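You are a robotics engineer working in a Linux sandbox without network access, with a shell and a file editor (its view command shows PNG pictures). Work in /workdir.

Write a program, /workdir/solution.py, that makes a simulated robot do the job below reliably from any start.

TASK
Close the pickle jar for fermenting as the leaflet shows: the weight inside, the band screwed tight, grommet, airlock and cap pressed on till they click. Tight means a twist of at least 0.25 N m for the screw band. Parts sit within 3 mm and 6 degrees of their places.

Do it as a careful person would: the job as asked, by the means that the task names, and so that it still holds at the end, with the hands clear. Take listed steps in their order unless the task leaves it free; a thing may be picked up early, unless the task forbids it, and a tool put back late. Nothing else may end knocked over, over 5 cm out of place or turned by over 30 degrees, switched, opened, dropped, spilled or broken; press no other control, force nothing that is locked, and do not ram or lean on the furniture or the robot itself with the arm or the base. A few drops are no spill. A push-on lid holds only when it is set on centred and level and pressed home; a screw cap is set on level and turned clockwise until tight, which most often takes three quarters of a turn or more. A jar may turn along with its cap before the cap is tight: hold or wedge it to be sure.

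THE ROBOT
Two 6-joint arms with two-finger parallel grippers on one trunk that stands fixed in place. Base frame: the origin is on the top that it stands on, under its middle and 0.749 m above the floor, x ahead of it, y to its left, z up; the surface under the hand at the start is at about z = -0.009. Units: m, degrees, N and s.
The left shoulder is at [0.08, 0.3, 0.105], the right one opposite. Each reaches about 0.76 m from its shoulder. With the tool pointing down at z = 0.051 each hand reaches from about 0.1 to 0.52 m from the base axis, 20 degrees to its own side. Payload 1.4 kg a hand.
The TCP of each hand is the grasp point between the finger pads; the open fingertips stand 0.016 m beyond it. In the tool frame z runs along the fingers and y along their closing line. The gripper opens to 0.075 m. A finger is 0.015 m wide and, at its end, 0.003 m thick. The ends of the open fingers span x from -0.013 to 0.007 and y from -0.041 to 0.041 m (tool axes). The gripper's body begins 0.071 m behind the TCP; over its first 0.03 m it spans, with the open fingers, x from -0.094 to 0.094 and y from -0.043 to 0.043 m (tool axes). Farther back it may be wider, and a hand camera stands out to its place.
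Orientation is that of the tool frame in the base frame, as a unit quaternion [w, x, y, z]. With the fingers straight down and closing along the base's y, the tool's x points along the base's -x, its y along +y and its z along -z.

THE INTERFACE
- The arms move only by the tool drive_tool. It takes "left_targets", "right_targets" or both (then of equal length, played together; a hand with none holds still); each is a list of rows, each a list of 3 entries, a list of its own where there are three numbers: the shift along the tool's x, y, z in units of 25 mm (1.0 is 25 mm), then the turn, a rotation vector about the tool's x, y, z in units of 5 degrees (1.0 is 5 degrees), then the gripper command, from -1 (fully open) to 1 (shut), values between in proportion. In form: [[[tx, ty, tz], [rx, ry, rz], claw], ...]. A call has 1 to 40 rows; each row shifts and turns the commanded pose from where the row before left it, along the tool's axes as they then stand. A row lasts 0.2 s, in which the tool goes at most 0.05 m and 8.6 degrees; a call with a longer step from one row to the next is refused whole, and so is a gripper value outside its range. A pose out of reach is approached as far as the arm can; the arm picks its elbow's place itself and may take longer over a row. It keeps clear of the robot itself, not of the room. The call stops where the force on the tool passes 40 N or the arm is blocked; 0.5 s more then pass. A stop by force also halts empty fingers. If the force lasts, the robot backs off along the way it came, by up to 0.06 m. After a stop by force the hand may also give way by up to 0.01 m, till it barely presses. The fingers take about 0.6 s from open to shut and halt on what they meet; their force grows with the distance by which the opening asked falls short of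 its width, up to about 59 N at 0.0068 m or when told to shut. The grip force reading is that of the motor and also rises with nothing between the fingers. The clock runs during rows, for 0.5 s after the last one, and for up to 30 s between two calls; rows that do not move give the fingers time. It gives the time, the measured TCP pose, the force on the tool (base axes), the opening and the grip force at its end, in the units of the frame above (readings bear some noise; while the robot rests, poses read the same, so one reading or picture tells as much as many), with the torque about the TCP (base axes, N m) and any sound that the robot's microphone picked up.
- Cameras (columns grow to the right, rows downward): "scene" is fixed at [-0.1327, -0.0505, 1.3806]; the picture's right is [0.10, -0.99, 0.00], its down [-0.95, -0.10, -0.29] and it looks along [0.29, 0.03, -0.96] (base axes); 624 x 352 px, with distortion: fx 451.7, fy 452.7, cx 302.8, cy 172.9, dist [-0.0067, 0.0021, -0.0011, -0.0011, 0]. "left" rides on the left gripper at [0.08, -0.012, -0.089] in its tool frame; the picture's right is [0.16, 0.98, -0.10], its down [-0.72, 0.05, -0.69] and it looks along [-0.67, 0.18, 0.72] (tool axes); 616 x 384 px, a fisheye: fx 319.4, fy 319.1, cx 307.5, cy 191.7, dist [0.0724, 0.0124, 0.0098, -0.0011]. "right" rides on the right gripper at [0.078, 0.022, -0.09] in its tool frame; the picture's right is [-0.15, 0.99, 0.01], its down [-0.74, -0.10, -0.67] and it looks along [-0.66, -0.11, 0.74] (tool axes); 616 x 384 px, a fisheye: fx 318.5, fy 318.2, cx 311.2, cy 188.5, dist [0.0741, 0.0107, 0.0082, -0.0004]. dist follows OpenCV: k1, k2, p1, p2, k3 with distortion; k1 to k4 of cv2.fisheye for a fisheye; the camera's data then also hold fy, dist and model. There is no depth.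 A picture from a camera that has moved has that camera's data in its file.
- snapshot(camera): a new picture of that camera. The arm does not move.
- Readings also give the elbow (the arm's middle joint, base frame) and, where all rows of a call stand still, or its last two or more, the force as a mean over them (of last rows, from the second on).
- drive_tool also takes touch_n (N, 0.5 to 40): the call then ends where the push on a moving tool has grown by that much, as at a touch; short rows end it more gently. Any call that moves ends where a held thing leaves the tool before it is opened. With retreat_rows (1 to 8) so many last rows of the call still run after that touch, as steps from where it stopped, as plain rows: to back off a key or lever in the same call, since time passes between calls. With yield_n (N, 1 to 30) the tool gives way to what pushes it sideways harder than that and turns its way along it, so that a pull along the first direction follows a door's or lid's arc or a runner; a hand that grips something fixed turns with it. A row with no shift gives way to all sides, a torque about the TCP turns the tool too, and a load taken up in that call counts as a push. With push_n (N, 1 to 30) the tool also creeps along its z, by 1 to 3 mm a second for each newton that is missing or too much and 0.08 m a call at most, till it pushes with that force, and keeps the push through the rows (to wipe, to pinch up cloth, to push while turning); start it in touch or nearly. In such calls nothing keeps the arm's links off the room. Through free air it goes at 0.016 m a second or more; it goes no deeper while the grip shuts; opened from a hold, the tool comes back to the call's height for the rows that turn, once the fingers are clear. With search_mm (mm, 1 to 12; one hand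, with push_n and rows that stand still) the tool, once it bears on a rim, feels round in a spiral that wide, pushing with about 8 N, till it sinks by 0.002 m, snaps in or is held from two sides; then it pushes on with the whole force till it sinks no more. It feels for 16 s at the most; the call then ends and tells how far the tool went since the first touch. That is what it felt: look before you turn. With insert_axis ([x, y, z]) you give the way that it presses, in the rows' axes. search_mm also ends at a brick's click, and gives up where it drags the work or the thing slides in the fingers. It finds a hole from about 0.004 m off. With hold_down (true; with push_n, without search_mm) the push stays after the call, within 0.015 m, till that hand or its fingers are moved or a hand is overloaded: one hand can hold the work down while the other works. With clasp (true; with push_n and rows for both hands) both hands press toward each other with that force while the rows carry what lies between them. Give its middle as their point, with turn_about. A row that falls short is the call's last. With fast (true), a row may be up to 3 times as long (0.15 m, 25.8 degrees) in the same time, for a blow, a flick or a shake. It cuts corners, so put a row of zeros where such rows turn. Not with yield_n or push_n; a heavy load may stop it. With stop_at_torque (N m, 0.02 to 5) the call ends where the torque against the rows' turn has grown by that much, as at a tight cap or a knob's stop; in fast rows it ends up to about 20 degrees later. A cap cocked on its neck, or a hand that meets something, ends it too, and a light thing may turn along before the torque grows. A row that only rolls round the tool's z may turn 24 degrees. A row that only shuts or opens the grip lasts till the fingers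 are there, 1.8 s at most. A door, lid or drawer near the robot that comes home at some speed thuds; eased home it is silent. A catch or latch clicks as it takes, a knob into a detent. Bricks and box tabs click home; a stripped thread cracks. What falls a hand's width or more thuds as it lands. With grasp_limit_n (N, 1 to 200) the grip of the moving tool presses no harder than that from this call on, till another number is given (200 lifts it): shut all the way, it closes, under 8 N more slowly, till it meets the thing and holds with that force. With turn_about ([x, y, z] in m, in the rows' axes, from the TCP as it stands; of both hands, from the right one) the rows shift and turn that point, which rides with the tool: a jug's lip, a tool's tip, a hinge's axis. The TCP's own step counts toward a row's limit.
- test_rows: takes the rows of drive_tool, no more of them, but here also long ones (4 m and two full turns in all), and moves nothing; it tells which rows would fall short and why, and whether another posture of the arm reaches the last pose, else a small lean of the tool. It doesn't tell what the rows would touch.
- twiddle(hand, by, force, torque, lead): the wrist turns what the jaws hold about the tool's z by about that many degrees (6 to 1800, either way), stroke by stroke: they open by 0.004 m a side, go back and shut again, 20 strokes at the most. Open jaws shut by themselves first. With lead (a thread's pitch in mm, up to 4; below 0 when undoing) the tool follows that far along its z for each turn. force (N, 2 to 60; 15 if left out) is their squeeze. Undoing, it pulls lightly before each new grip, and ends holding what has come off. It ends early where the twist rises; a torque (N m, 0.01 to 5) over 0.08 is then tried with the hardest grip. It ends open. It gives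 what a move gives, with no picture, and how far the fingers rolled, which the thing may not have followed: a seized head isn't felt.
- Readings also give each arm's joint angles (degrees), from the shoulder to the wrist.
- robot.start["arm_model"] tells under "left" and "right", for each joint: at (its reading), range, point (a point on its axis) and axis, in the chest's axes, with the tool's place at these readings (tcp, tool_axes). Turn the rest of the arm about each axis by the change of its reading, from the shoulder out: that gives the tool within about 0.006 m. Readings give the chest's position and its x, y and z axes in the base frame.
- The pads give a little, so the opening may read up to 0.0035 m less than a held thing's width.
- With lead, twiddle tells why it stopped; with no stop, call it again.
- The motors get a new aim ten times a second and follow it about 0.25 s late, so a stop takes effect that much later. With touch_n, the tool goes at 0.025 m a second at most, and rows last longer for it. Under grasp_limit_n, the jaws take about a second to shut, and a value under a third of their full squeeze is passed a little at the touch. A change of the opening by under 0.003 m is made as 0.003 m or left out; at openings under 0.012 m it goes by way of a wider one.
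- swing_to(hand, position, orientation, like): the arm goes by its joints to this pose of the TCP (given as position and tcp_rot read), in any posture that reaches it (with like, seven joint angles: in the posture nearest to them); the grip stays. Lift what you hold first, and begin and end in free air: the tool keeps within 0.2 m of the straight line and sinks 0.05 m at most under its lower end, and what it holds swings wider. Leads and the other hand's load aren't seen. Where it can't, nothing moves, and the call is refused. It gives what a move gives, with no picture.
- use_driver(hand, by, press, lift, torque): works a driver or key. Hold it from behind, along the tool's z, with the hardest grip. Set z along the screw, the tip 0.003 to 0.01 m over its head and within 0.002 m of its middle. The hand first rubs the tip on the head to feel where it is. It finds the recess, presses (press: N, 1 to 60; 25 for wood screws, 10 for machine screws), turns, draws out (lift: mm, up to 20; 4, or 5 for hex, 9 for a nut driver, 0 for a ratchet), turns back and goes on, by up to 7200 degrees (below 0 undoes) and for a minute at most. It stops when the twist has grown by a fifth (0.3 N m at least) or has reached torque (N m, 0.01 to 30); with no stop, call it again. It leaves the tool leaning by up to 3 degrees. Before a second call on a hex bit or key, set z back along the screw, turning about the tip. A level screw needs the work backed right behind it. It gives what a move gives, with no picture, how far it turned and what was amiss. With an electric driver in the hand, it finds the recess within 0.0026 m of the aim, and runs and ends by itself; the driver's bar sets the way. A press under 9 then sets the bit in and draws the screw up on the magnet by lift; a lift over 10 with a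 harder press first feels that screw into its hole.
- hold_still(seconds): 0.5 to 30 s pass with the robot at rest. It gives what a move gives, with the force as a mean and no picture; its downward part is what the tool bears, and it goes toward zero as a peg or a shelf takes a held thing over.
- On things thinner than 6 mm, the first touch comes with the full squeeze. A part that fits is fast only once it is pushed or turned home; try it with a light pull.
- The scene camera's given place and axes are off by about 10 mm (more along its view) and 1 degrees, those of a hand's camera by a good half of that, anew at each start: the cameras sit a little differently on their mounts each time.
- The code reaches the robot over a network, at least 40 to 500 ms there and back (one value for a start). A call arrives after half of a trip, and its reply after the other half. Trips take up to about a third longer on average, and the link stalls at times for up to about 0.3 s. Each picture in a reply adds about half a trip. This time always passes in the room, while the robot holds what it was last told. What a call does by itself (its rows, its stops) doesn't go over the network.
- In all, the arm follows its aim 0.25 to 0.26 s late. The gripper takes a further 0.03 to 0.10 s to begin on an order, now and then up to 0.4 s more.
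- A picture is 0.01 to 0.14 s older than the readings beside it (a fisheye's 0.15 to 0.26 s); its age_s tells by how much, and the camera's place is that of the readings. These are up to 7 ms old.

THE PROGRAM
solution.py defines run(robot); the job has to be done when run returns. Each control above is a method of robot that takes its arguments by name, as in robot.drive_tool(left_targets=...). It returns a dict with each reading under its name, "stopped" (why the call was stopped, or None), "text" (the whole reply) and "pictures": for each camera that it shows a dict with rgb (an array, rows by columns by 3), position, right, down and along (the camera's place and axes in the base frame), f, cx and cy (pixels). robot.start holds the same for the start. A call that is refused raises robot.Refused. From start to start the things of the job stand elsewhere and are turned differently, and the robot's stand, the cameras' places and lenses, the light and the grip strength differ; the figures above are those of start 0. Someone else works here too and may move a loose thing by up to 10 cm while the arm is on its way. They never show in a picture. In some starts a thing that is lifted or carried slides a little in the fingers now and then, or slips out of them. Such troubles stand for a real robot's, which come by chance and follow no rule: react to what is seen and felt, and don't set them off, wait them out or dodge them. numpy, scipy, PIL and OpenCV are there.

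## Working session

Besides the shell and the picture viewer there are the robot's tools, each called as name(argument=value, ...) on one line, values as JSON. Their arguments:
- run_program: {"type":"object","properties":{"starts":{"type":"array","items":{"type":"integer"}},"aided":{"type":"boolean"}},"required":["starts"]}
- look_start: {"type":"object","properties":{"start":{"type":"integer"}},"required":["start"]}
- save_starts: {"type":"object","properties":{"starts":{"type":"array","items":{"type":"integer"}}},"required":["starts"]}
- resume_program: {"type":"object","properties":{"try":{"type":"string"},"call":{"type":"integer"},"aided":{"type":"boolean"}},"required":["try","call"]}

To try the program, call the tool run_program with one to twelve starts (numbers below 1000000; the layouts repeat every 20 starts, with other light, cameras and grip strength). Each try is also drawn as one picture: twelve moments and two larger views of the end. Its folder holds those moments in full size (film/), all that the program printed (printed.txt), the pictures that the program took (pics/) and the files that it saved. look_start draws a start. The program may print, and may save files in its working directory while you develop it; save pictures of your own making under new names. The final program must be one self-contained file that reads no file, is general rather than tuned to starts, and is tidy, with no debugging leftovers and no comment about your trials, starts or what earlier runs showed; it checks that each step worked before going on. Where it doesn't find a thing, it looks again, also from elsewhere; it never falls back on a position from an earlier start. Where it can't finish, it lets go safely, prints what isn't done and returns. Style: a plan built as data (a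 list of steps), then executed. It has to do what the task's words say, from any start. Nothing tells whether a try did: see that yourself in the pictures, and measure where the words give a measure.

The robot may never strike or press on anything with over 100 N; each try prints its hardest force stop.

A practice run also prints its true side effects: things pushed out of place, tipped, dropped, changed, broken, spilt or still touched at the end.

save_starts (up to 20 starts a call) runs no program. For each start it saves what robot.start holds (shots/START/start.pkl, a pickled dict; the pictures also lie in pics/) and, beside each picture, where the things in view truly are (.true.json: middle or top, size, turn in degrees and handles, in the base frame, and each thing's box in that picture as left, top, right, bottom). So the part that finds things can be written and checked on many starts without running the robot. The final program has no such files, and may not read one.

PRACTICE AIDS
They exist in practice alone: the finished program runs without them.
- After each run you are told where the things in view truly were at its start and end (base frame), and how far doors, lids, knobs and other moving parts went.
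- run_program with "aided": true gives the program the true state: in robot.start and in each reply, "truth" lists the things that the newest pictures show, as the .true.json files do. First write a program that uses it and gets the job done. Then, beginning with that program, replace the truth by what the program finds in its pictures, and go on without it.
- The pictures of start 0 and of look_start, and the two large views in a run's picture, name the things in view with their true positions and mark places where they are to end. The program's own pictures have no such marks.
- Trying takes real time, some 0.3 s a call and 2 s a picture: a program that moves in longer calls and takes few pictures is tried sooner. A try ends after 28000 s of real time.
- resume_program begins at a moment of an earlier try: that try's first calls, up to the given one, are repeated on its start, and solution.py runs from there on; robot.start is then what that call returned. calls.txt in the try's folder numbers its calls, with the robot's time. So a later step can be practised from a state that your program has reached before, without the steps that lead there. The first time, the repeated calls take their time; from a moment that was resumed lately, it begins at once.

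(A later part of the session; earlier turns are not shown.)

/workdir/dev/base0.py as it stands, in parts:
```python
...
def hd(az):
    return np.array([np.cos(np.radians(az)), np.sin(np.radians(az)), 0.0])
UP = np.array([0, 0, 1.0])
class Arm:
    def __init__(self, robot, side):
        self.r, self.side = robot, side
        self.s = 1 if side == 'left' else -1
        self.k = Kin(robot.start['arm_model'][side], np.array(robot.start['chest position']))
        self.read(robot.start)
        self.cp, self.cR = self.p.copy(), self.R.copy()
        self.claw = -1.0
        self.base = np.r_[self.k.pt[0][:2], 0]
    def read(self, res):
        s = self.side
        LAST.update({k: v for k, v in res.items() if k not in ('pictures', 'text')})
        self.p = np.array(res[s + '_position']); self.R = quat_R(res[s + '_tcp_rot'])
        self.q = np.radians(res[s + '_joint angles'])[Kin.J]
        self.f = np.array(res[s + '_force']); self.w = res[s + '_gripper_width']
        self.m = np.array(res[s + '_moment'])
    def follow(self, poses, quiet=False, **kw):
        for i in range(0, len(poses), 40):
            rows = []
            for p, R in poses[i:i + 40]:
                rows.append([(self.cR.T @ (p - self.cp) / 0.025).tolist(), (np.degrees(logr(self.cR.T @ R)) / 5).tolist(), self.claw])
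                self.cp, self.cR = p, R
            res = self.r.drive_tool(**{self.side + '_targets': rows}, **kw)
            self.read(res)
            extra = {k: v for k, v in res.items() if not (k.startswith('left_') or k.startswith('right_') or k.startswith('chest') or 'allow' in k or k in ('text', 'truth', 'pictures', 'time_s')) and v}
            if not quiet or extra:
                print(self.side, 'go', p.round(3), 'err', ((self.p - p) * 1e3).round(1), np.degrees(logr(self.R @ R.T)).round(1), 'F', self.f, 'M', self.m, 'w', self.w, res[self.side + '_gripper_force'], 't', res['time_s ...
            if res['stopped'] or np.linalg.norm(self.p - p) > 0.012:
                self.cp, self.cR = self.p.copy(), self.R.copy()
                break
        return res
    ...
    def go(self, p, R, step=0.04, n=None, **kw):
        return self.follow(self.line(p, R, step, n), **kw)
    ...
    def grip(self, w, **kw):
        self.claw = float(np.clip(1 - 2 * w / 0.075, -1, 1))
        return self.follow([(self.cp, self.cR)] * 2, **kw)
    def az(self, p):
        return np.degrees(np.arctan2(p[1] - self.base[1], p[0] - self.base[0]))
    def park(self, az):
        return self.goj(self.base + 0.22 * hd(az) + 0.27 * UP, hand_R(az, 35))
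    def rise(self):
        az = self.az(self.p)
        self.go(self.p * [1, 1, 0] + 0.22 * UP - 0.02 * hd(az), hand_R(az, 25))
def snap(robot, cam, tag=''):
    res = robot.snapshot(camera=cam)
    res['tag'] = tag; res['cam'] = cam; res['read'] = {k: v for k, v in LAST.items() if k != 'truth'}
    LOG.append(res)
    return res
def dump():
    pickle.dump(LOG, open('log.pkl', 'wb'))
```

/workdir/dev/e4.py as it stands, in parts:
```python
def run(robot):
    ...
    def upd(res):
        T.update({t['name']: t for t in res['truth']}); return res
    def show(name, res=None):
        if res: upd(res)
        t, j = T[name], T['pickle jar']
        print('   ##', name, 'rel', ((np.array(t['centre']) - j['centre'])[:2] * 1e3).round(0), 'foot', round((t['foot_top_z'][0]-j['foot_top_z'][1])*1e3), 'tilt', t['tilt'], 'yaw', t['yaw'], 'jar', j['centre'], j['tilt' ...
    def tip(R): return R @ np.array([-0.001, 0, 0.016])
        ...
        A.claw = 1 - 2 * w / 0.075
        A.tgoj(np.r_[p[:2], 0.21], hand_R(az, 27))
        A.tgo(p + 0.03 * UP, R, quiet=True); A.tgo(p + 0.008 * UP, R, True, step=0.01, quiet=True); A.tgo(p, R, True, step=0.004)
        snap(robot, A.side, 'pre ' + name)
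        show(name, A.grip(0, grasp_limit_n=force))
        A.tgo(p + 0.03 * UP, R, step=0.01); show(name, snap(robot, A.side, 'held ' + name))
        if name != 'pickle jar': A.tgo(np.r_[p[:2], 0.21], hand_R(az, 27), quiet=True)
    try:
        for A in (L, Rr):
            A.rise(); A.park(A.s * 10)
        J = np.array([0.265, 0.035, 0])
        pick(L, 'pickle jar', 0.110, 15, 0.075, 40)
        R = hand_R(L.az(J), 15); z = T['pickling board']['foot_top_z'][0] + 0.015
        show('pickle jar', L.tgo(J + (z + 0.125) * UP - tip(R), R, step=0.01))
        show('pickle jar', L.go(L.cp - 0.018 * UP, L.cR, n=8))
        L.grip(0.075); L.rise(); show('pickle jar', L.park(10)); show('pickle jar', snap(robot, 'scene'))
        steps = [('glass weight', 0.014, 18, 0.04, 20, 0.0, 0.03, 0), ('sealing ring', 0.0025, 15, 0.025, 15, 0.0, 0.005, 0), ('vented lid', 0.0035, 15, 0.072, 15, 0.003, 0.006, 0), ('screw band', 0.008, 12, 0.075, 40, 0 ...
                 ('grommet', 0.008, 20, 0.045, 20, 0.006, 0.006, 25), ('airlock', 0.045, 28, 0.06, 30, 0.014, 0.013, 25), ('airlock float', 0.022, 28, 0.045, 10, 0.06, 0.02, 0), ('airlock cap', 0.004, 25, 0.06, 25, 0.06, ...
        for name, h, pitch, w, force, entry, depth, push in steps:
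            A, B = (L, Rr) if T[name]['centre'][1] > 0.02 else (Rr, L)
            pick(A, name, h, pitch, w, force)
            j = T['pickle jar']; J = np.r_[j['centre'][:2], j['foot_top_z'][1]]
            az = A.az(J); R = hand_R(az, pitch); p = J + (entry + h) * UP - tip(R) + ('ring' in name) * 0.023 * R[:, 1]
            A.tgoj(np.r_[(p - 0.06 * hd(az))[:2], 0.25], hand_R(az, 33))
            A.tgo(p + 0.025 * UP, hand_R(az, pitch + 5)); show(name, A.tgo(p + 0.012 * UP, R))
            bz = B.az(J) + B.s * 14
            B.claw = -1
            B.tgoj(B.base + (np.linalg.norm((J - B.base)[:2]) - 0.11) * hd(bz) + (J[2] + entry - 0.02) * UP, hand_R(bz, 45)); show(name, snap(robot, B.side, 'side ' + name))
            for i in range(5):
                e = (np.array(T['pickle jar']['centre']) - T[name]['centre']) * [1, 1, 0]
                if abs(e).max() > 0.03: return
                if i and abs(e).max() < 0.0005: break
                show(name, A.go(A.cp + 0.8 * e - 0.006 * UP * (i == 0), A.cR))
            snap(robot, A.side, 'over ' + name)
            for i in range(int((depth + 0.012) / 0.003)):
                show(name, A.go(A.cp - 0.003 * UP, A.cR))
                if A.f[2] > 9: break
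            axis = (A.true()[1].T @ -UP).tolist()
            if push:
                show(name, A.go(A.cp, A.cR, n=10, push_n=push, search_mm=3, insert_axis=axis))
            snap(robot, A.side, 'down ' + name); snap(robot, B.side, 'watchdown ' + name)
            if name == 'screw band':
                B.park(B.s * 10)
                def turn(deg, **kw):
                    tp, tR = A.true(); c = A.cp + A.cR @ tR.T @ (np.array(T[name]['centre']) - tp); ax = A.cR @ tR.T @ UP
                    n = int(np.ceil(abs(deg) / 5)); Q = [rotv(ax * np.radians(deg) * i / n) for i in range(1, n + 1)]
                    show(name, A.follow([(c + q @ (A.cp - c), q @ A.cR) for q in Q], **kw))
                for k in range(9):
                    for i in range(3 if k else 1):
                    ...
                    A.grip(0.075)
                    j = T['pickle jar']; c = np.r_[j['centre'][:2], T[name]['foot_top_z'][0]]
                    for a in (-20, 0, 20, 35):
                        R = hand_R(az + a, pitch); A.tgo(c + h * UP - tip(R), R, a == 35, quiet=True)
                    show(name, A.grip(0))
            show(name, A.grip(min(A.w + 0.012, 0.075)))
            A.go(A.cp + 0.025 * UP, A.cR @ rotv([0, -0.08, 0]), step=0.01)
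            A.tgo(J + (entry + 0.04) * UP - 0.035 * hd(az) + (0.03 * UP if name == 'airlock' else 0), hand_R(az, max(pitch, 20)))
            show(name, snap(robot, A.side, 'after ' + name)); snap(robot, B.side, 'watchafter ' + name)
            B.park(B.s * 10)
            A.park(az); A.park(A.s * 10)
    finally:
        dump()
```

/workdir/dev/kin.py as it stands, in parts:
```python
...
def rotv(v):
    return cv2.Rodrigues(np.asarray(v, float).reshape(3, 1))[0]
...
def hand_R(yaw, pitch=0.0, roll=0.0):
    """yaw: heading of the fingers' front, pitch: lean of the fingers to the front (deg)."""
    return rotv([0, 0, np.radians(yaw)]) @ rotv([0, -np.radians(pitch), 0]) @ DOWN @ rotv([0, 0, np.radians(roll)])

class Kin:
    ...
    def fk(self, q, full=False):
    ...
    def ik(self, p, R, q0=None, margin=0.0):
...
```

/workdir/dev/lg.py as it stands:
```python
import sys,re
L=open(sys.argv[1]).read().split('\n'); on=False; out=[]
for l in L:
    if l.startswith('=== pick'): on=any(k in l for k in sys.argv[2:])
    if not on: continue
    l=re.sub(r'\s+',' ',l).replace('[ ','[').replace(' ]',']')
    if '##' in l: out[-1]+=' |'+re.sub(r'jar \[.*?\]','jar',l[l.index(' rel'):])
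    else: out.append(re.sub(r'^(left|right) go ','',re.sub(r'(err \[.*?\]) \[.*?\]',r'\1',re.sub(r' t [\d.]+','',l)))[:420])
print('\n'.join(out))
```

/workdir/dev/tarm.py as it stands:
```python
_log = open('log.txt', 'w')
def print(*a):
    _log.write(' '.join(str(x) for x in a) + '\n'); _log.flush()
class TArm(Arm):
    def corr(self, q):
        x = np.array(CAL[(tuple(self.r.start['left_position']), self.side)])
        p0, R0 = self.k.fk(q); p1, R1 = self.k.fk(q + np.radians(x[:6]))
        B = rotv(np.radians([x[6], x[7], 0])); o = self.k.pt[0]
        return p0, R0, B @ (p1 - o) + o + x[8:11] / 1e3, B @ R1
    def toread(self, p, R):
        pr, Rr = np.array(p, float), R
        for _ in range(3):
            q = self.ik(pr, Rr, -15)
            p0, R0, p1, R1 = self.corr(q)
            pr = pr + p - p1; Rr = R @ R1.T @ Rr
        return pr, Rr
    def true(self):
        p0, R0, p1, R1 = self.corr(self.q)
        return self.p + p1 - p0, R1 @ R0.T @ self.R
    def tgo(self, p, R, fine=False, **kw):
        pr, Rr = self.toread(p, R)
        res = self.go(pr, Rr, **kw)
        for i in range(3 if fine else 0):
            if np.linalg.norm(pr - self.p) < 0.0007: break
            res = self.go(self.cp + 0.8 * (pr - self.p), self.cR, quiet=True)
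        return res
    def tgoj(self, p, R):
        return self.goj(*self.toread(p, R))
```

```bash
cd /workdir/dev && cat > mkres.py <<'E'
import sys,pickle
st=pickle.load(open(f'../shots/{sys.argv[1]}/start.pkl','rb'))
print('MODEL=',st['arm_model']); print('KEY=',tuple(st['left_position']))
E
sed -i "s/robot.start\['arm_model'\]\[side\]/(robot.start.get('arm_model') or MODEL)[side]/" base0.py
sed -i "s/CAL\[(tuple(self.r.start\['left_position'\]), self.side)\]/CAL[(globals().get('KEY') or tuple(self.r.start['left_position']), self.side)]/" tarm.py
python - <<'E'
s=open('e4.py').read()
a=s.index("        for A in (L, Rr):\n            A.rise()"); b=s.index("        steps = [")
s=s[:a]+'''        print(list(robot.start.keys()))
        upd(snap(robot, 'scene'))
        A = L; name = 'screw band'; A.claw = 1; az = A.az(T[name]['centre']); pitch = 12; h = 0.008
        print('=== pick band')
        def turn(deg, **kw):
            tp, tR = A.true(); c = A.cp + A.cR @ tR.T @ (np.array(T[name]['centre']) - tp); ax = A.cR @ tR.T @ UP
            n = int(np.ceil(abs(deg) / 2.5)); Q = [rotv(ax * np.radians(deg) * i / n) for i in range(1, n + 1)]
            show(name, A.follow([(c + q @ (A.cp - c), q @ A.cR) for q in Q], **kw))
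        axis = (A.true()[1].T @ -UP).tolist()
        A.grip(0, grasp_limit_n=200)
        y0 = T['pickle jar']['yaw']; push = 8
        for k in range(6):
            for i in range(4):
                turn(-15, push_n=push, insert_axis=axis)
                if abs(T['pickle jar']['yaw'] - y0) > 20: push = 28
            A.grip(0.075); A.cp = A.p.copy()
            if abs(T['pickle jar']['yaw'] - y0) > 50: break
            j = T['pickle jar']; c = np.r_[j['centre'][:2], T[name]['foot_top_z'][0]]
            for a in (-20, 0, 20, 35):
                R = hand_R(az + a, pitch); A.tgo(c + h * UP - tip(R), R, a == 35, quiet=True)
            show(name, A.grip(0))
        A.go(A.cp + 0.025 * UP, A.cR @ rotv([0, -0.08, 0]), step=0.01); A.park(az); A.park(10)
'''+s[b:]
s=s.replace("in steps:","in steps[4:]:")
s=s.replace("""                show(name, A.go(A.cp, A.cR, n=10, push_n=push, search_mm=3, insert_axis=axis))
""","""                z0 = A.cp[2]
                for i in range(12):
                    show(name, A.go(A.cp - 0.0025 * UP, A.cR))
                    if A.f[2] > 32: break
                show(name, A.go(np.r_[A.cp[:2], z0 + 0.004], A.cR, n=3))
""")
s=s.replace("            B.tgoj(B.base","            #").replace("snap(robot, B.side, 'watchdown ' + name)","").replace("snap(robot, B.side, 'watchafter ' + name)","")
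open('e5.py','w').write(s)
E
sed -i "s/if res\['stopped'\] or np.linalg.norm(self.p - p) > 0.012:/if res['stopped'] or any('out of reach' in k for k in res):/" base0.py
(cat kin.py cal.py; echo; python mkres.py 3; cat base0.py tarm.py e5.py) > ../solution.py
```

```text
(no output)
```

resume_program(try="007_start3", call=277, aided=true)

```text
start 3: the program ran to its end; ended at 574 s after 205 calls; force stops 0; side effects: none; picture: runs/008_start3/film.png
truly, at the start (base frame, m): pickle jar middle [0.212, 0.128, 0.073], turned -126.0 degrees; glass weight middle [0.439, 0.057, 0.022], turned 24.0 degrees; sealing ring middle [0.416, 0.121, 0.015], turned 28.0 degrees; vented lid middle [0.31, -0.096, 0.015], turned -83.0 degrees; airlock float middle [0.409, -0.086, 0.026], turned -55.0 degrees; screw band middle [0.35, 0.158, 0.021], turned -111.0 degrees; grommet middle [0.216, -0.019, 0.018], turned -179.0 degrees; airlock middle [0.347, -0.177, 0.044], turned -95.0 degrees; airlock cap middle [0.29, -0.267, 0.017], turned -90.0 degrees; pickling leaflet middle [0.55, -0.255, 0.128], turned -97.0 degrees; pickling board middle [0.309, -0.053, 0.012], turned -95.0 degrees
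truly, at the end (base frame, m): pickle jar middle [0.243, 0.085, 0.073], turned 179.0 degrees; glass weight middle [0.243, 0.086, 0.12], turned -54.0 degrees; sealing ring middle [0.243, 0.085, 0.133], turned -51.0 degrees; vented lid middle [0.243, 0.085, 0.136], turned -113.0 degrees; airlock float middle [0.246, 0.087, 0.158], turned -20.0 degrees; screw band middle [0.243, 0.085, 0.133], turned -17.0 degrees; grommet middle [0.233, 0.057, 0.155], turned 164.0 degrees; airlock middle [0.242, 0.078, 0.159], turned -28.0 degrees; airlock cap middle [0.253, 0.102, 0.163], turned -23.0 degrees; pickling leaflet middle [0.55, -0.255, 0.128], turned -97.0 degrees; pickling board middle [0.309, -0.053, 0.012], turned -95.0 degrees
```

```bash
cd /workdir && head -1 runs/008_start3/log.txt | cut -c1-500; python dev/lg.py runs/008_start3/log.txt band | sed 's/^\[[^]]*\] //' | cut -c1-200 | head -20; python dev/lg.py runs/008_start3/log.txt grommet | sed 's/^\[[^]]*\] //; s/yaw [^ ]* //' | cut -c1-230 | grep -E "rel|\{"
```

```text
['stopped', 'text', 'time_s', 'left_position', 'left_tcp_rot', 'left_force', 'left_mean force', 'left_moment', 'left_gripper_width', 'left_gripper_force', 'left_joint angles', 'left_elbow', 'right_position', 'right_tcp_rot', 'right_force', 'right_mean force', 'right_moment', 'right_gripper_width', 'right_gripper_force', 'right_joint angles', 'right_elbow', "left joints allow a turn about the tool's z of", 'chest position', 'chest axes', 'truth', 'pictures', 'arm_model']
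=== pick band
err [0. 0. 0.] F [-1. 0. 0.5] M [0.17 0.02 0.] w 0.0604 54.7 
err [-0.5 -0.3 -0.9] F [-2.2 1.7 7.2] M [0.08 -0.25 0.13] w 0.0604 54.6  | rel [0. 0.] foot -11 tilt 0 yaw 81.0 jar 0 -126.0 
err [-0.3 0.3 -1.1] F [-3.4 1.5 8.3] M [0.12 -0.32 0.11] w 0.0604 55.4  | rel [0. 0.] foot -11 tilt 0 yaw 66.0 jar 0 -126.0 
err [-0.9 0.2 -1.3] F [-3.9 1.9 6.9] M [-0.2 -0.3 0.08] w 0.0604 54.8  | rel [0. 0.] foot -11 tilt 0 yaw 51.0 jar 0 -126.0 
err [-1.2 0.5 -1.5] F [-2.4 1.8 8.4] M [-0.09 0.03 0.31] w 0.0604 55.1  | rel [0. 0.] foot -12 tilt 0 yaw 38.0 jar 0 -129.0 
err [-1.2 0.6 -0.7] F [-0.7 0.1 0.2] M [0.01 0. -0.03] w 0.075 0.1 
err [0.3 -0.7 -3.8] F [-0.1 -0.1 0.4] M [-0.11 -0.03 -0.02] w 0.0604 55.9  | rel [1. 0.] foot -12 tilt 0 yaw 38.0 jar 0 -129.0 
err [-0.8 0.3 -4.8] F [-1.8 1.9 9.8] M [-0.06 0.01 0.27] w 0.0604 55.6  | rel [0. 0.] foot -12 tilt 0 yaw 25.0 jar 0 -141.0 
err [0.8 -2.4 -4.6] F [0.2 -0.9 7.2] M [0.08 -0.07 0.26] w 0.0604 55.8  | rel [0. 0.] foot -12 tilt 0 yaw 10.0 jar 0 -156.0 
err [2.1 -4.2 -9.8] F [-0.8 1.5 23.6] M [0.02 0.15 0.58] w 0.0604 55.5  | rel [0. 0.] foot -12 tilt 0 yaw -3.0 jar 0 -168.0 
err [3.9 -8.8 -11.6] F [0.3 1.2 28.3] M [-0.1 0.43 0.54] w 0.0606 56.1  | rel [0. 0.] foot -12 tilt 0 yaw -18.0 jar 0 178.0 
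err [0.6 -0.7 -21.5] F [0.9 -1.9 1.9] M [0.01 0. 0.06] w 0.0747 0.0 
err [-0.8 0.1 -0.5] F [-2.1 0.4 -2.3] M [-0.03 -0.09 0.03] w 0.0747 0.1 
err [0.2 -0.9 -0.7] F [1.7 0.8 -2.9] M [-0.06 -0.03 -0.04] w 0.0747 0.1 
err [-3.9 -0.4 0.3] F [0.4 -0.3 -0.1] M [-0.02 -0.01 -0.06] w 0.0747 0.1 
err [0.8 0.4 1.7] F [-0.3 0.4 1.1] M [-0.06 0.01 -0.04] w 0.0143 15.5  | rel [-25. -104.] foot -125 tilt 0 jar 0 178.0 
err [1.2 1.2 0.8] F [-0.5 -0.3 -2.2] M [0.05 0. 0.01] w 0.0137 16.6  | rel [-24. -103.] foot -94 tilt 1 jar 0 178.0 
err [1.4 0.4 2.2] F [-2.5 -5.8 -3.7] M [0.04 -0.03 0.] w 0.0184 27.9  | rel [2. 0.] foot 18 tilt 0 jar 0 178.0 
err [1.5 -1. 0.1] F [-1.5 -3.5 -2.2] M [0.05 0.01 0.02] w 0.0201 22.6  | rel [1. -2.] foot 10 tilt 1 jar 0 178.0 
err [1.8 0.5 2.1] F [1.5 0.7 1.2] M [0. 0.01 0.03] w 0.0201 23.9  | rel [1. 2.] foot 12 tilt 0 jar 0 178.0 
err [0.7 -0.6 -0.7] F [3.2 5.4 2.2] M [-0.04 0.03 0.01] w 0.0201 23.1  | rel [-1. -1.] foot 9 tilt 1 jar 0 178.0 
err [0.8 0.5 1.7] F [-1.2 -4.5 -1.6] M [0.03 0. 0.05] w 0.0201 23.4  | rel [-1. 1.] foot 11 tilt 0 jar 0 178.0 
err [0.7 0.7 1.4] F [1.8 4. 1.4] M [-0.06 0.01 -0.06] w 0.0201 23.5  | rel [0. 1.] foot 11 tilt 0 jar 0 178.0 
err [0.9 0.3 1.6] F [0.8 3.5 3.] M [-0.06 0.02 -0.01] w 0.0201 23.4  | rel [-1. 0.] foot 8 tilt 0 jar 0 178.0 
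err [1.3 -0.2 1.6] F [2.2 3.8 3.2] M [-0.08 0.05 -0.04] w 0.0201 23.2  | rel [-1. 0.] foot 5 tilt 0 jar 0 178.0 
err [1.6 -0.3 1.3] F [2.8 6.5 2.8] M [-0.07 0.03 -0.01] w 0.0201 23.2  | rel [0. 0.] foot 1 tilt 1 jar 0 178.0 
err [1.4 0. 2.8] F [1.9 4.2 6.5] M [-0.11 0.03 -0.05] w 0.0201 23.3  | rel [0. 0.] foot 1 tilt 1 jar 0 178.0 
err [1.1 0.4 5.3] F [1. 1.3 7.8] M [-0.13 0.02 0.02] w 0.0201 22.8  | rel [0. 0.] foot 0 tilt 1 jar 0 178.0 
err [1.8 -0.1 7.6] F [1.4 1.4 12.5] M [-0.16 0.09 -0.02] w 0.0201 23.1  | rel [0. 0.] foot 0 tilt 1 jar 0 178.0 
err [1.9 -0.4 9.6] F [-0.2 -0.3 14.] M [-0.19 0.06 -0.03] w 0.0201 22.6  | rel [1. 0.] foot 0 tilt 1 jar 0 178.0 
err [1.8 -0.2 11.1] F [-0.4 -1.4 17.4] M [-0.27 0.21 -0.03] w 0.0203 24.1 {'heard': 'snap'} | rel [1. 0.] foot 0 tilt 0 jar 0 178.0 
err [1.6 -0.1 13.2] F [-0.1 -2.6 20.] M [-0.41 0.31 -0.05] w 0.0203 24.0  | rel [1. 0.] foot 0 tilt 0 jar 0 178.0 
err [1.5 -0.5 14.9] F [-0.7 -3.2 23.] M [-0.52 0.28 -0.01] w 0.0203 23.7  | rel [1. 0.] foot 0 tilt 0 jar 0 178.0 
err [1.3 -1.1 15.6] F [-0.6 -3.7 23.] M [-0.53 0.28 -0.02] w 0.0203 23.6  | rel [1. 0.] foot 0 tilt 0 jar 0 178.0 
err [1.2 -0.9 16.2] F [-1.4 -4.3 24.] M [-0.55 0.27 0.] w 0.0203 23.8  | rel [1. 0.] foot 0 tilt 0 jar 0 178.0 
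err [0.8 -1.1 16.3] F [-1.4 -3.5 25.3] M [-0.48 0.24 -0.02] w 0.0203 23.8  | rel [1. 0.] foot 0 tilt 0 jar 0 178.0 
err [1.6 -1.5 18.3] F [-2.4 -4.6 27.] M [-0.5 0.27 -0.02] w 0.0203 23.7  | rel [1. 0.] foot 0 tilt 0 jar 0 178.0 
err [1.3 -1.4 20.3] F [-2.4 -6. 32.3] M [-0.56 0.27 -0.01] w 0.0203 23.4  | rel [1. 0.] foot 0 tilt 0 jar 0 178.0 
err [1.8 0.2 3.8] F [-2.8 -5.6 -2.] M [0.1 0.01 -0.05] w 0.0201 23.0  | rel [1. 0.] foot 0 tilt 0 jar 0 178.0 
err [1.5 0.2 4.1] F [0.2 -1.6 2.5] M [-0.03 0.01 0.02] w 0.0321 0.0  | rel [1. 0.] foot 0 tilt 0 jar 0 178.0 
err [2.2 2.9 1.1] F [-1.5 -4. -3.4] M [0.11 -0.01 0.05] w 0.0321 0.0  | rel [1. 0.] foot 0 tilt 0 jar 0 178.0 
```

```bash
cd /workdir && python dev/lg.py runs/008_start3/log.txt airlock | sed 's/^\[[^]]*\] //; s/yaw [^ ]* //' | grep -E "rel|\{|===" | awk '{split($0,a,"F \\["); split(a[2],b,"[] ]+"); if (b[3]>6 || /===/ || /\{/ || last>6 || / 0\.[01] +\|/) print; last=b[3]}' | cut -c1-180
```

```text
=== pick airlock right
err [1.6 1.3 3.8] F [1. 2.1 6.3] M [-0.13 0.06 -0.01] w 0.0308 26.0  | rel [1. 0.] foot 2 tilt 1 jar 0 178.0 
err [1.5 1.3 6.3] F [0.2 1.2 9.4] M [-0.21 0.07 0.01] w 0.0308 25.8  | rel [1. 0.] foot 1 tilt 1 jar 0 178.0 
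err [1.1 1.3 8.2] F [-0.7 -0.4 11.2] M [-0.31 0.06 -0.04] w 0.0308 25.7  | rel [1. 0.] foot 1 tilt 1 jar 0 178.0 
err [1.4 1.3 10.3] F [-0.3 -0.4 14.] M [-0.29 0.06 -0.02] w 0.0308 25.7  | rel [1. 0.] foot 1 tilt 1 jar 0 178.0 
err [1.5 1.8 12.3] F [-0.6 -3. 15.] M [-0.31 0.09 0.] w 0.0308 25.7  | rel [1. 1.] foot 1 tilt 0 jar 0 178.0 
err [2.3 2.4 14.1] F [-1.5 -3.3 17.5] M [-0.31 0.11 0.] w 0.0308 25.4  | rel [1. 1.] foot 1 tilt 1 jar 0 178.0 
err [2.5 2.2 15.6] F [-2.4 -5.5 19.9] M [-0.25 0.19 0.] w 0.0308 26.0 {'heard': 'snap'} | rel [1. 1.] foot 0 tilt 1 jar 0 178.0 
err [2.2 2.8 16.9] F [-2.5 -6.8 20.8] M [-0.3 0.13 -0.02] w 0.0308 26.0  | rel [0. 0.] foot 0 tilt 1 jar 0 178.0 
err [3.4 6. 18.8] F [-3. -5.8 22.2] M [-0.31 0.08 -0.03] w 0.031 26.1  | rel [1. 2.] foot -1 tilt 2 jar 1 178.0 
err [5.2 8.7 20.4] F [-3. -5.2 21.1] M [-0.3 0.04 -0.04] w 0.0308 26.3  | rel [2. 3.] foot -2 tilt 3 jar 2 178.0 
err [7.1 13.5 22.7] F [-1.6 -4.4 19.8] M [-0.27 0.06 -0.06] w 0.031 27.0  | rel [3. 6.] foot -5 tilt 5 jar 4 178.0 
err [9.1 17.1 25.3] F [-2.8 -3.7 20.7] M [-0.26 0.08 -0.05] w 0.031 26.7  | rel [4. 8.] foot -7 tilt 6 jar 5 178.0 
err [11.7 19.8 27.5] F [-1.9 -4.4 20.9] M [-0.24 0.08 -0.04] w 0.031 26.0  | rel [6. 10.] foot -9 tilt 7 jar 7 178.0 
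err [13.1 22.9 29.9] F [-1.5 -2.9 19.9] M [-0.23 0.06 -0.02] w 0.031 26.3  | rel [7. 12.] foot -11 tilt 9 jar 8 178.0 
err [5.2 3.3 3.5] F [-1.9 -1.6 -3.7] M [0.05 -0.03 -0.07] w 0.031 26.1 {'heard': 'pop'} | rel [1. 0.] foot 3 tilt 2 jar 0 179.0 
err [3.9 3.2 3.4] F [-2. -2.4 -3.2] M [0.05 -0.05 0.01] w 0.0428 0.1  | rel [1. 0.] foot 2 tilt 0 jar 0 179.0 
err [1.8 3.3 2.5] F [2.1 2.9 2.3] M [0.07 -0.01 0.01] w 0.0428 0.1  | rel [1. 0.] foot 2 tilt 0 jar 0 179.0 
=== pick airlock float right
err [2.6 3.6 7.5] F [0.6 2. 9.4] M [-0.11 0.03 0.] w 0.0203 8.3  | rel [-1. 3.] foot 41 tilt 0 jar 0 179.0 
err [1.8 2. 3.7] F [0. 2.7 2.1] M [0.01 0.02 -0.01] w 0.0323 0.0  | rel [2. -5.] foot 25 tilt 4 jar 0 179.0 
err [4.1 3.3 1.3] F [-0.9 -1.1 -3.6] M [0.06 0.04 -0.05] w 0.0323 0.0  | rel [0. -3.] foot 26 tilt 0 jar 0 179.0 
=== pick airlock cap right
err [3.1 0.6 6.7] F [1.6 3. 9.7] M [-0.13 0.06 -0.01] w 0.0378 22.4  | rel [1. 2.] foot 52 tilt 1 jar 0 179.0 
err [4.1 2.7 8.4] F [0.8 1. 9.7] M [-0.12 0.05 0.02] w 0.0378 22.1  | rel [2. 4.] foot 51 tilt 3 jar 0 179.0 
err [5.1 4. 10.3] F [0.3 1.4 12.5] M [-0.23 -0.02 -0.04] w 0.0378 22.7  | rel [3. 5.] foot 50 tilt 5 jar 0 179.0 
err [5.2 4.8 12.2] F [0.9 0.6 13.9] M [-0.19 0.01 0.01] w 0.0378 22.4  | rel [3. 6.] foot 50 tilt 6 jar 0 179.0 
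err [5.5 6.2 14.4] F [-0.7 -1.1 14.5] M [-0.18 -0.03 -0.02] w 0.0378 22.2  | rel [4. 8.] foot 49 tilt 8 jar 0 179.0 
err [6.4 7.8 16.2] F [-0.7 -3.6 13.9] M [-0.27 0.03 0.02] w 0.0378 22.8  | rel [5. 9.] foot 48 tilt 10 jar 0 179.0 
err [7.3 9.6 18.2] F [-0.1 -2.6 16.4] M [-0.24 0.03 0.] w 0.0378 22.0  | rel [5. 11.] foot 48 tilt 12 jar 0 179.0 
err [7.6 10.4 19.5] F [-0.5 -1.7 18.] M [-0.26 -0.01 0.] w 0.038 22.1 {'heard': 'snap'} | rel [6. 12.] foot 46 tilt 14 jar 0 179.0 
err [8.8 12.6 21.6] F [-1.1 -2.3 18.] M [-0.22 -0.02 -0.06] w 0.038 22.0  | rel [7. 15.] foot 45 tilt 18 jar 0 179.0 
err [12.6 21.8 21.5] F [0.2 2. 11.8] M [-0.16 0.04 0.05] w 0.038 22.4  | rel [12. 26.] foot 38 tilt 31 jar 0 179.0 
err [13.6 24.2 22.3] F [0.8 2.5 9.8] M [-0.08 -0.01 0.] w 0.038 22.7  | rel [13. 28.] foot 36 tilt 36 jar 0 179.0 
err [14.5 26.8 22.6] F [1.7 5.3 9.7] M [-0.08 0.01 0.02] w 0.038 22.9  | rel [15. 31.] foot 33 tilt 41 jar 0 179.0 
err [14.9 26. 20.4] F [3. 4. 7.3] M [-0.04 0. 0.01] w 0.038 22.5  | rel [15. 31.] foot 27 tilt 47 jar 0 179.0 
err [3.8 0.6 4.4] F [-2.3 -5.9 -4.3] M [0.09 -0.04 -0.01] w 0.038 21.9  | rel [1. 2.] foot 44 tilt 55 jar 0 179.0 
err [4.6 1.5 4.5] F [-2. -4.7 -3.8] M [0.04 -0.04 -0.02] w 0.05 0.1  | rel [10. 17.] foot 5 tilt 81 jar 0 179.0 
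err [3.1 2.4 1.7] F [1.8 4.1 3.1] M [0.02 0. -0.01] w 0.05 0.1  | rel [10. 17.] foot 5 tilt 81 jar 0 179.0 
```

```bash
cd /workdir/dev && cat > t_stiff.py <<'E'
from kin import *
import pickle,re
np.set_printoptions(linewidth=200,suppress=True,precision=2)
st=pickle.load(open('../shots/3/start.pkl','rb')); k=Kin(st['arm_model']['right'],np.array(st['chest position']))
print(k.pt,k.ax,np.degrees(k.lim).T,k.tcp)
pit={'grommet':20,'airlock':28,'cap':25}
for l in open('../runs/008_start3/log.txt'):
    if l.startswith('=== pick'): nm=l.split()[-2]; print(nm)
    if not l.startswith('right go') or nm not in pit: continue
    p,e,r,F,M=[np.array(x.split(),float) for x in re.findall(r'\[(.*?)\]',l)[:5]]
    if F[2]<3 or p[2]<0.1 or p[2]>0.2: continue
    az=np.degrees(np.arctan2(p[1]+.3,p[0]-.06)); q0=k.at.copy(); q0[0]=np.radians(az)*k.ax[0][2]
    q=k.ik(p+e/1e3,hand_R(az,pit[nm]-3),q0); pp,R,P,A=k.fk(q,True); J=np.vstack([np.cross(A,pp-P).T,A.T])
    dq=np.linalg.solve(J,np.r_[e/1e3,np.radians(r)]); tau=J.T@np.r_[F,M]
    if nm!='cap':print(F[2],np.degrees(dq),tau)
E
python t_stiff.py
```

```text
[[ 0.06 -0.3   0.06]
 [ 0.08 -0.3   0.11]
 [ 0.19 -0.3   0.34]
 [ 0.44 -0.3   0.37]
 [ 0.48 -0.3   0.3 ]
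 [ 0.44 -0.3   0.26]] [[ 0.    0.    1.  ]
 [-0.    1.    0.  ]
 [-0.    1.    0.  ]
 [-0.    1.    0.  ]
 [-1.   -0.   -0.01]
 [ 0.01  0.   -1.  ]] [[-148.  -88.    2.  -88.    2. -118.]
 [ 173.  118.  175.   88.  178.  118.]] [ 0.4  -0.3   0.13]
pick
grommet
3.0 [-0.2   0.65 -1.47  0.94 -0.18  0.37] [ 0.27 -0.92 -1.25 -0.88 -0.1   0.04]
3.2 [-0.22  0.6  -1.38  0.95 -0.06  0.31] [-0.26 -0.93 -1.41 -1.05  0.08  0.02]
6.5 [-0.14  0.33 -1.18  0.73  0.18  0.42] [-0.09 -2.27 -2.35 -1.19  0.04  0.04]
7.8 [-0.03  0.45 -1.96  1.21  0.33  0.39] [-0.15 -2.98 -2.2  -0.48  0.09 -0.05]
12.5 [-0.23  0.3  -2.24  1.4   0.1   0.36] [-0.33 -4.83 -3.44 -0.62  0.11 -0.01]
14.0 [-0.21  0.04 -2.27  1.43  0.2   0.35] [-0.   -5.56 -3.48 -0.11  0.02  0.03]
17.4 [-0.22 -0.02 -2.52  1.55  0.15  0.46] [-0.11 -6.89 -4.08  0.19 -0.04  0.05]
20.0 [-0.21  0.06 -3.13  1.99  0.12  0.48] [-0.45 -7.85 -4.46  0.52  0.05  0.04]
23.0 [-0.24 -0.8  -2.08  1.18  0.06  0.47] [-0.28 -9.03 -5.04  0.72  0.06 -0.  ]
23.0 [-0.24 -0.99 -1.95  1.23  0.05  0.46] [-0.41 -9.02 -4.98  0.83  0.11 -0.01]
24.0 [-0.22 -0.91 -2.21  1.41  0.06  0.48] [-0.18 -9.46 -5.09  1.03  0.04 -0.01]
25.3 [-0.15 -0.82 -2.38  1.68  0.16  0.53] [ -0.06 -10.01  -5.66   0.74  -0.01   0.02]
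27.0 [-0.27 -0.66 -3.11  2.25  0.12  0.41] [  0.14 -10.74  -5.84   1.06  -0.1    0.05]
32.3 [-0.29 -1.01 -2.98  2.11 -0.07  0.34] [ -0.09 -12.92  -7.     1.28   0.01   0.01]
airlock
9.4 [-0.17  0.42 -2.    0.9  -0.07  0.29] [ 0.14 -3.51 -2.7  -0.64 -0.04 -0.  ]
11.2 [-0.14  0.17 -2.02  0.85 -0.12  0.24] [ 0.17 -4.34 -2.89 -0.23 -0.    0.03]
14.0 [-0.17  0.15 -2.45  1.07 -0.08  0.3 ] [ 0.03 -5.49 -3.76 -0.46  0.04 -0.  ]
15.0 [-0.14 -0.05 -2.51  0.9  -0.05  0.31] [-0.27 -6.13 -3.68  0.1   0.14 -0.05]
17.5 [-0.2   0.11 -3.14  1.14 -0.07  0.25] [ 0.03 -7.22 -4.32  0.1   0.01 -0.01]
19.9 [-0.25 -0.18 -2.98  0.96 -0.11  0.21] [ 0.01 -8.46 -4.72  0.5  -0.07  0.03]
20.8 [-0.18 -0.36 -2.94  0.78 -0.06  0.38] [-0.19 -8.92 -4.79  0.75  0.07  0.  ]
22.2 [-0.15  0.03 -3.82  0.6  -0.06  0.3 ] [ 0.17 -9.51 -5.31  0.49 -0.02  0.03]
21.1 [-0.13  0.17 -4.24  0.13  0.19  0.32] [ 0.26 -9.09 -5.09  0.4  -0.02  0.03]
19.8 [-0.12  0.22 -4.55 -1.    0.18  0.44] [-0.18 -8.55 -4.89  0.15  0.12  0.02]
20.7 [-0.2   0.42 -5.25 -1.57  0.08  0.3 ] [ 0.44 -9.   -5.17  0.06 -0.14  0.08]
20.9 [-0.33  0.49 -5.68 -2.24  0.13  0.24] [-0.05 -9.2  -5.19  0.09  0.04  0.03]
19.9 [-0.29  0.92 -6.81 -2.34  0.27  0.33] [ 0.08 -8.71 -5.1  -0.22  0.    0.01]
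float
capTraceback (most recent call last):
  File "/workdir/dev/t_stiff.py", line 13, in <module>
    q=k.ik(p+e/1e3,hand_R(az,pit[nm]-3),q0); pp,R,P,A=k.fk(q,True); J=np.vstack([np.cross(A,pp-P).T,A.T])
                                                      ~~~~^^^^^^^^
  File "/workdir/dev/kin.py", line 37, in fk
    Ri = rotv(self.ax[i] * (q[i] - self.at[i]))
                            ~^^^
TypeError: 'NoneType' object is not subscriptable
```

```bash
cd /workdir/dev && cat > e6.py <<'E'
def run(robot):
    A = TArm(robot, 'left'); D = []
    def rec(tag, res): D.append(dict(tag=tag, cp=A.cp, cR=A.cR, p=A.p, R=A.R, q=A.q, F=A.f, M=A.m))
    A.claw = 1; A.rise()
    for xy, pitch in (((0.25, 0.42), 10), ((0.40, 0.42), 28), ((0.36, 0.42), 0)):
        p = np.r_[xy, 0.03]; az = A.az(p); R = hand_R(az, pitch)
        A.tgoj(p + 0.05 * UP, R); A.tgo(p, R)
        for i in range(20):
            rec('down', A.go(A.cp - 0.003 * UP, A.cR))
            if A.f[2] > 22: break
        for i in range(3): rec('wait', A.go(A.cp, A.cR, n=5))
        for d, nm in ((hd(az), 'rad'), (hd(az + 90), 'tan')):
            for s in (-1, -1, -1, 1, 1, 1, 1, 1, -1, -1):
                rec(nm, A.go(A.cp + s * 0.004 * d, A.cR))
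        for s in (1, 1, -1, -1, -1, -1, 1, 1):
            rec('rot', A.go(A.cp, A.cR @ rotv([0, s * 0.03, 0])))
        for i in range(8): rec('up', A.go(A.cp + 0.003 * UP, A.cR))
        A.go(A.cp + 0.05 * UP, A.cR)
    pickle.dump(D, open('d.pkl', 'wb'))
E
cat kin.py cal.py base0.py tarm.py e6.py > ../solution.py
```

```text
(no output)
```

run_program(starts=[3], aided=true)

```text
start 3: the program ran to its end; ended at 152 s after 154 calls; force stops 0; side effects: none; picture: runs/009_start3/film.png
truly, at the start (base frame, m): pickle jar middle [0.212, 0.128, 0.073], turned -126.0 degrees; glass weight middle [0.439, 0.057, 0.022], turned 24.0 degrees; sealing ring middle [0.416, 0.121, 0.015], turned 28.0 degrees; vented lid middle [0.31, -0.096, 0.015], turned -83.0 degrees; airlock float middle [0.409, -0.086, 0.026], turned -55.0 degrees; screw band middle [0.35, 0.158, 0.021], turned -111.0 degrees; grommet middle [0.216, -0.019, 0.018], turned -179.0 degrees; airlock middle [0.347, -0.177, 0.044], turned -95.0 degrees; airlock cap middle [0.29, -0.267, 0.017], turned -90.0 degrees; pickling leaflet middle [0.55, -0.255, 0.128], turned -97.0 degrees; pickling board middle [0.309, -0.053, 0.012], turned -95.0 degrees
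truly, at the end (base frame, m): pickle jar middle [0.212, 0.128, 0.073], turned -126.0 degrees; glass weight middle [0.439, 0.057, 0.022], turned 24.0 degrees; sealing ring middle [0.416, 0.121, 0.015], turned 28.0 degrees; vented lid middle [0.31, -0.096, 0.015], turned -83.0 degrees; airlock float middle [0.409, -0.086, 0.026], turned -55.0 degrees; screw band middle [0.35, 0.158, 0.021], turned -111.0 degrees; grommet middle [0.216, -0.019, 0.018], turned -179.0 degrees; airlock middle [0.347, -0.177, 0.044], turned -95.0 degrees; airlock cap middle [0.29, -0.267, 0.017], turned -90.0 degrees; pickling leaflet middle [0.55, -0.255, 0.128], turned -97.0 degrees; pickling board middle [0.309, -0.053, 0.012], turned -95.0 degrees; rack upright middle [0.386, 0.753, 0.068], turned -98.0 degrees; end cap middle [0.333, 0.775, 0.007], turned -109.0 degrees; rack upright middle [0.454, 0.779, 0.068], turned -62.0 degrees; rack upright middle [0.458, 0.803, 0.068], turned -98.0 degrees; peg board middle [0.431, 0.837, 0.007], turned -98.0 degrees
```

```bash
cd /workdir/dev && cat > t_stiff.py <<'E'
from kin import *
import pickle,re
np.set_printoptions(linewidth=200,suppress=True,precision=1)
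st=pickle.load(open('../shots/3/start.pkl','rb')); k=Kin(st['arm_model']['left'],np.array(st['chest position']))
D=pickle.load(open('../runs/009_start3/d.pkl','rb'))
import matplotlib; 
E
python -c "import matplotlib" ; cat > t_stiff.py <<'E'
from kin import *
import pickle,re
np.set_printoptions(linewidth=200,suppress=True,precision=1)
st=pickle.load(open('../shots/3/start.pkl','rb')); k=Kin(st['arm_model']['left'],np.array(st['chest position']))
D=pickle.load(open('../runs/009_start3/d.pkl','rb'))
X=[];Y=[]
for d in D:
    q=k.ik(d['p'],d['R'],d['q']); qc=k.ik(d['cp'],d['cR'],d['q']); pp,R,P,A=k.fk(q,True); J=np.vstack([np.cross(A,pp-P).T,A.T])
    tau=J.T@np.r_[d['F'],d['M']]; X.append(q-qc);Y.append(tau)
    Z=rotv([0,0,q[0]])
    if abs(d['cp'][0]-.39)<.02 and d['cR'][2,2]>-.95: print(d['tag'],(d['cp']-[.06,.3,0])@Z*1e3,(d['p']-d['cp'])@Z*1e3,d['F']@Z,np.degrees(q-qc)[:5],tau[:5])
X=np.array(X);Y=np.array(Y)
for j in range(6):
    c=np.polyfit(X[:,j],Y[:,j],1); print(j,c,np.std(Y[:,j]-np.polyval(c,X[:,j])))
E
python t_stiff.py
```

```text
down [280.3 226.6  28.3] [ 0.  -1.2  1.8] [-0.1  0.1  1.4] [ 0.2 -0.2 -0.3  0.7  0.1] [-0.  -0.4 -0.4 -0.   0. ]
down [280.5 226.3  25.3] [ 0.1 -1.6  1.7] [0.1 0.9 0.9] [ 0.3 -0.2 -0.2  0.7  0.2] [-0.2 -0.3 -0.4 -0.2  0.1]
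down [280.1 226.9  22.3] [-0.4 -0.7  1.2] [-0.7 -0.7  2.1] [ 0.1 -0.1 -0.2  0.5  0.2] [ 0.  -0.6 -0.3  0.1 -0. ]
down [279.7 227.3  19.3] [-0.5 -0.9  0.6] [2.3 1.3 0.4] [ 0.1 -0.  -0.2  0.6 -0. ] [ 0.1 -0.3 -1.  -0.6 -0.1]
down [279.8 227.2  16.3] [-1.  -1.1  1.2] [ 0.4 -0.6  2.5] [ 0.1 -0.3 -0.   0.5  0.1] [ 0.3 -0.8 -0.7 -0.1 -0.1]
down [280.3 226.6  13.3] [-0.3 -1.4  1.7] [-2.4 -1.1  6.6] [ 0.2 -0.2 -0.3  0.8  0.2] [-0.3 -2.  -1.1  0.1  0.1]
down [279.9 227.1  10.3] [-0.7 -1.6  3.9] [-3.6 -2.3 15.9] [ 0.1 -0.6 -0.4  1.2 -0. ] [-0.2 -4.8 -3.1 -0.1  0. ]
down [279.9 227.1   7.3] [-0.9 -1.6  6. ] [-5.1 -3.7 21.4] [ 0.1 -0.9 -0.6  1.7 -0. ] [-0.1 -6.4 -3.9  0.   0. ]
down [280.4 226.5   4.3] [-1.3 -2.4  7.3] [-6.9 -4.8 25.3] [ 0.2 -1.2 -0.5  1.9  0.1] [-0.2 -7.5 -4.4  0.2  0.1]
wait [280.4 226.5   4.3] [-1.3 -2.4  7.3] [-6.5 -4.2 24.9] [ 0.2 -1.2 -0.5  1.9  0.1] [-0.2 -7.5 -4.5  0.1  0.1]
wait [280.4 226.5   4.3] [-1.3 -2.4  7.3] [-6.4 -4.7 25. ] [ 0.2 -1.2 -0.5  1.9  0.1] [-0.1 -7.5 -4.4  0.1  0.1]
wait [280.4 226.5   4.3] [-1.3 -2.4  7.3] [-6.2 -4.5 26.3] [ 0.2 -1.2 -0.5  1.9  0.1] [-0.1 -7.9 -4.9 -0.   0. ]
rad [277.  224.3   4.3] [1.7 0.4 7.9] [-5.  -4.1 25.2] [ 0.2 -1.  -0.6  1.   0.1] [ 0.  -7.7 -5.1 -0.4  0. ]
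rad [273.8 221.9   4.3] [4.7 2.9 9. ] [-4.9 -3.4 22. ] [ 0.1 -1.  -0.6  0.   0.1] [-0.1 -6.7 -4.4 -0.3  0.1]
rad [271.  219.    4.3] [7.8 4.8 9.4] [-1.7 -2.4 18.5] [ 0.2 -0.8 -0.7 -0.9  0.1] [ 0.3 -5.8 -4.5 -0.8 -0.1]
rad [274.2 221.5   4.3] [4.7 2.5 8.9] [-6.8 -5.5 21.2] [ 0.2 -1.2 -0.2 -0.4  0.2] [ 0.  -6.3 -3.3  0.2 -0. ]
rad [276.8 224.6   4.3] [1.4 0.4 8.4] [-8.4 -5.6 23.2] [ 0.1 -1.4 -0.2  0.6  0. ] [-0.3 -6.8 -3.3  0.5  0.1]
rad [280.2 226.8   4.3] [-1.3 -2.2  6.3] [-8.  -6.8 23. ] [ 0.2 -1.2 -0.2  1.3  0.1] [ 0.1 -6.7 -3.1  0.7 -0.1]
rad [283.8 228.6   4.3] [-4.2 -5.3  5.3] [-8.9 -7.6 26.1] [ 0.3 -1.2 -0.4  2.7  0.2] [ 0.1 -7.6 -3.4  0.9 -0.1]
rad [286.5 231.7   4.3] [-7.3 -7.3  4.9] [-10.7  -8.7  29.2] [ 0.2 -1.4 -0.2  3.5  0. ] [ 0.  -8.4 -3.5  1.3 -0.1]
rad [283.9 228.6   4.3] [-4.1 -5.2  5.7] [-6.9 -5.8 26.5] [ 0.3 -1.2 -0.4  2.8  0.2] [ 0.1 -7.9 -4.4  0.3  0. ]
rad [280.7 226.1   4.3] [-0.9 -2.7  6.8] [-6.  -5.2 24.3] [ 0.3 -1.1 -0.6  2.   0.2] [ 0.1 -7.2 -4.2  0.2 -0.1]
tan [285.1 220.6   4.3] [-2.8 -0.6  6.6] [-8.6 -4.4 24.5] [ 0.1 -1.1 -0.5  1.8  0.4] [-0.6 -7.3 -3.8  0.4  0.3]
tan [290.  214.2   4.3] [-4.7  1.9  6.1] [-9.5 -5.  24.3] [-0.  -1.1 -0.4  1.6  1.2] [-0.6 -7.1 -3.4  0.7  0.3]
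tan [295.2 207.2   4.3] [-6.6  4.4  6.6] [-9.7 -3.6 24.7] [ 0.  -1.2 -0.3  1.7  2.2] [-0.9 -7.2 -3.6  0.5  0.6]
tan [290.6 213.4   4.3] [-5.2  2.6  7.1] [-6.9 -5.4 23.9] [ 0.1 -1.2 -0.4  1.8  1.9] [ 0.  -7.  -3.8  0.4  0.2]
tan [285.3 220.3   4.3] [-3.7  0.7  7.8] [-5.4 -4.4 24.9] [ 0.1 -1.5 -0.2  1.6  1.2] [ 0.  -7.5 -4.8 -0.2  0.1]
tan [280.6 226.2   4.3] [-1.5 -1.7  7.5] [-6.6 -6.1 24.3] [ 0.3 -1.3 -0.4  1.8  0.6] [ 0.2 -7.2 -3.9  0.4 -0.1]
tan [275.5 232.5   4.3] [ 0.2 -4.   7.1] [-6.6 -7.3 23.6] [ 0.3 -1.2 -0.5  1.8 -0.1] [ 0.4 -6.9 -3.4  0.6 -0.2]
tan [269.7 239.3   4.3] [ 2.3 -6.4  6.3] [-5.6 -7.5 24.3] [ 0.3 -1.1 -0.4  1.7 -1.2] [ 0.6 -7.1 -3.8  0.4 -0.4]
tan [274.2 234.    4.3] [ 1.1 -4.7  7.1] [-7.6 -5.3 24.7] [ 0.  -1.1 -0.5  1.9 -1.2] [-0.3 -7.3 -4.   0.3 -0. ]
tan [279.5 227.6   4.3] [-0.9 -2.8  6.8] [-8.7 -5.8 23.4] [-0.  -1.2 -0.4  1.8 -0.5] [-0.3 -6.9 -3.2  0.6  0. ]
rot [280.2 226.7   4.3] [ 0.2 -2.2  7.9] [-7.9 -5.6 23.4] [ 0.2 -1.  -0.9  2.1 -0.1] [-0.2 -7.  -3.4  0.7  0. ]
rot [279.7 227.4   4.3] [ 0.3 -1.6  7.8] [-6.8 -5.5 23.7] [ 0.1 -1.1 -0.6  1.5 -0.2] [ 0.  -7.1 -3.7  0.6 -0.1]
rot [279.2 228.    4.3] [-0.5 -1.4  8.7] [-5.5 -4.8 24.4] [-0.1 -1.2 -0.7  2.  -0.3] [ 0.1 -7.4 -4.4  0.2 -0. ]
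rot [279.4 227.8   4.3] [-1.3 -2.3  7.1] [-6.9 -6.  24.4] [-0.  -1.1 -0.7  2.2 -0.3] [ 0.1 -7.2 -3.8  0.4 -0.1]
rot [279.5 227.6   4.3] [-1.8 -2.8  6.7] [-7.5 -5.7 25.3] [-0.  -1.3 -0.3  1.8 -0.4] [-0.1 -7.4 -4.1  0.2  0.1]
rot [279.5 227.7   4.3] [-2.2 -3.4  6. ] [-7.1 -6.2 25.6] [-0.1 -1.2 -0.4  2.1 -0.5] [ 0.1 -7.5 -4.3  0.  -0. ]
rot [279.7 227.3   4.3] [-1.8 -3.   6.1] [-9.1 -8.1 24.6] [ 0.  -1.1 -0.4  2.  -0.3] [ 0.2 -7.1 -3.   0.8 -0.1]
rot [279.6 227.5   4.3] [-1.  -2.5  6.7] [-7.2 -6.4 23.8] [ 0.  -1.1 -0.5  1.8 -0.4] [ 0.1 -7.  -3.6  0.4 -0.1]
up [279.5 227.6   7.3] [-0.9 -1.9  6.1] [-7.  -6.1 19.4] [ 0.  -1.  -0.5  1.6 -0.3] [ 0.1 -5.6 -2.4  0.8 -0.1]
up [279.8 227.3  10.3] [-0.3 -1.8  3.9] [-5.3 -4.1 11.5] [ 0.1 -0.5 -0.5  1.3 -0.2] [-0.  -3.3 -1.   0.7  0.1]
up [279.5 227.6  13.3] [-0.3 -1.3  1.3] [-5.  -4.4  5.1] [-0.  -0.2 -0.2  0.6 -0.3] [ 0.1 -1.1  0.9  1.2 -0.1]
up [280.  226.9  16.3] [ 1.1 -1.2  0.2] [-2.3 -0.7 -1. ] [ 0.1  0.1 -0.2  0.2 -0.2] [-0.3  0.5  1.   0.5  0.1]
up [279.4 227.8  19.3] [ 0.4 -0.6 -1.7] [-0.8 -0.7 -2.1] [-0.   0.2  0.1 -0.2 -0.3] [ 0.   0.8  1.   0.4 -0.1]
up [279.3 227.8  22.3] [ 1.1  0.  -2.1] [ 0.4 -0.5 -2.7] [-0.   0.5 -0.1 -0.3 -0.3] [ 0.2  0.9  0.8  0.2 -0.1]
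up [279.7 227.4  25.3] [ 0.8 -0.8 -1.4] [ 0.3  0.6 -2.1] [ 0.   0.3  0.  -0.2 -0.3] [-0.1  0.6  0.4 -0.   0. ]
up [279.7 227.4  28.3] [ 1.1 -0.6 -1.7] [-0.6  0.2 -2.1] [ 0.   0.3 -0.  -0.2 -0.3] [-0.2  0.7  0.7  0.2  0.1]
0 [34.4 -0.1] 0.24757833437244775
1 [338.9   0. ] 1.0250717310973048
2 [290.6  -1.2] 1.253894653897726
3 [9.8 0.1] 0.34688395630312424
4 [11.6  0. ] 0.11660995014285112
5 [ 8.6 -0. ] 0.042557071095601175Traceback (most recent call last):
  File "<string>", line 1, in <module>
    import matplotlib
ModuleNotFoundError: No module named 'matplotlib'
```

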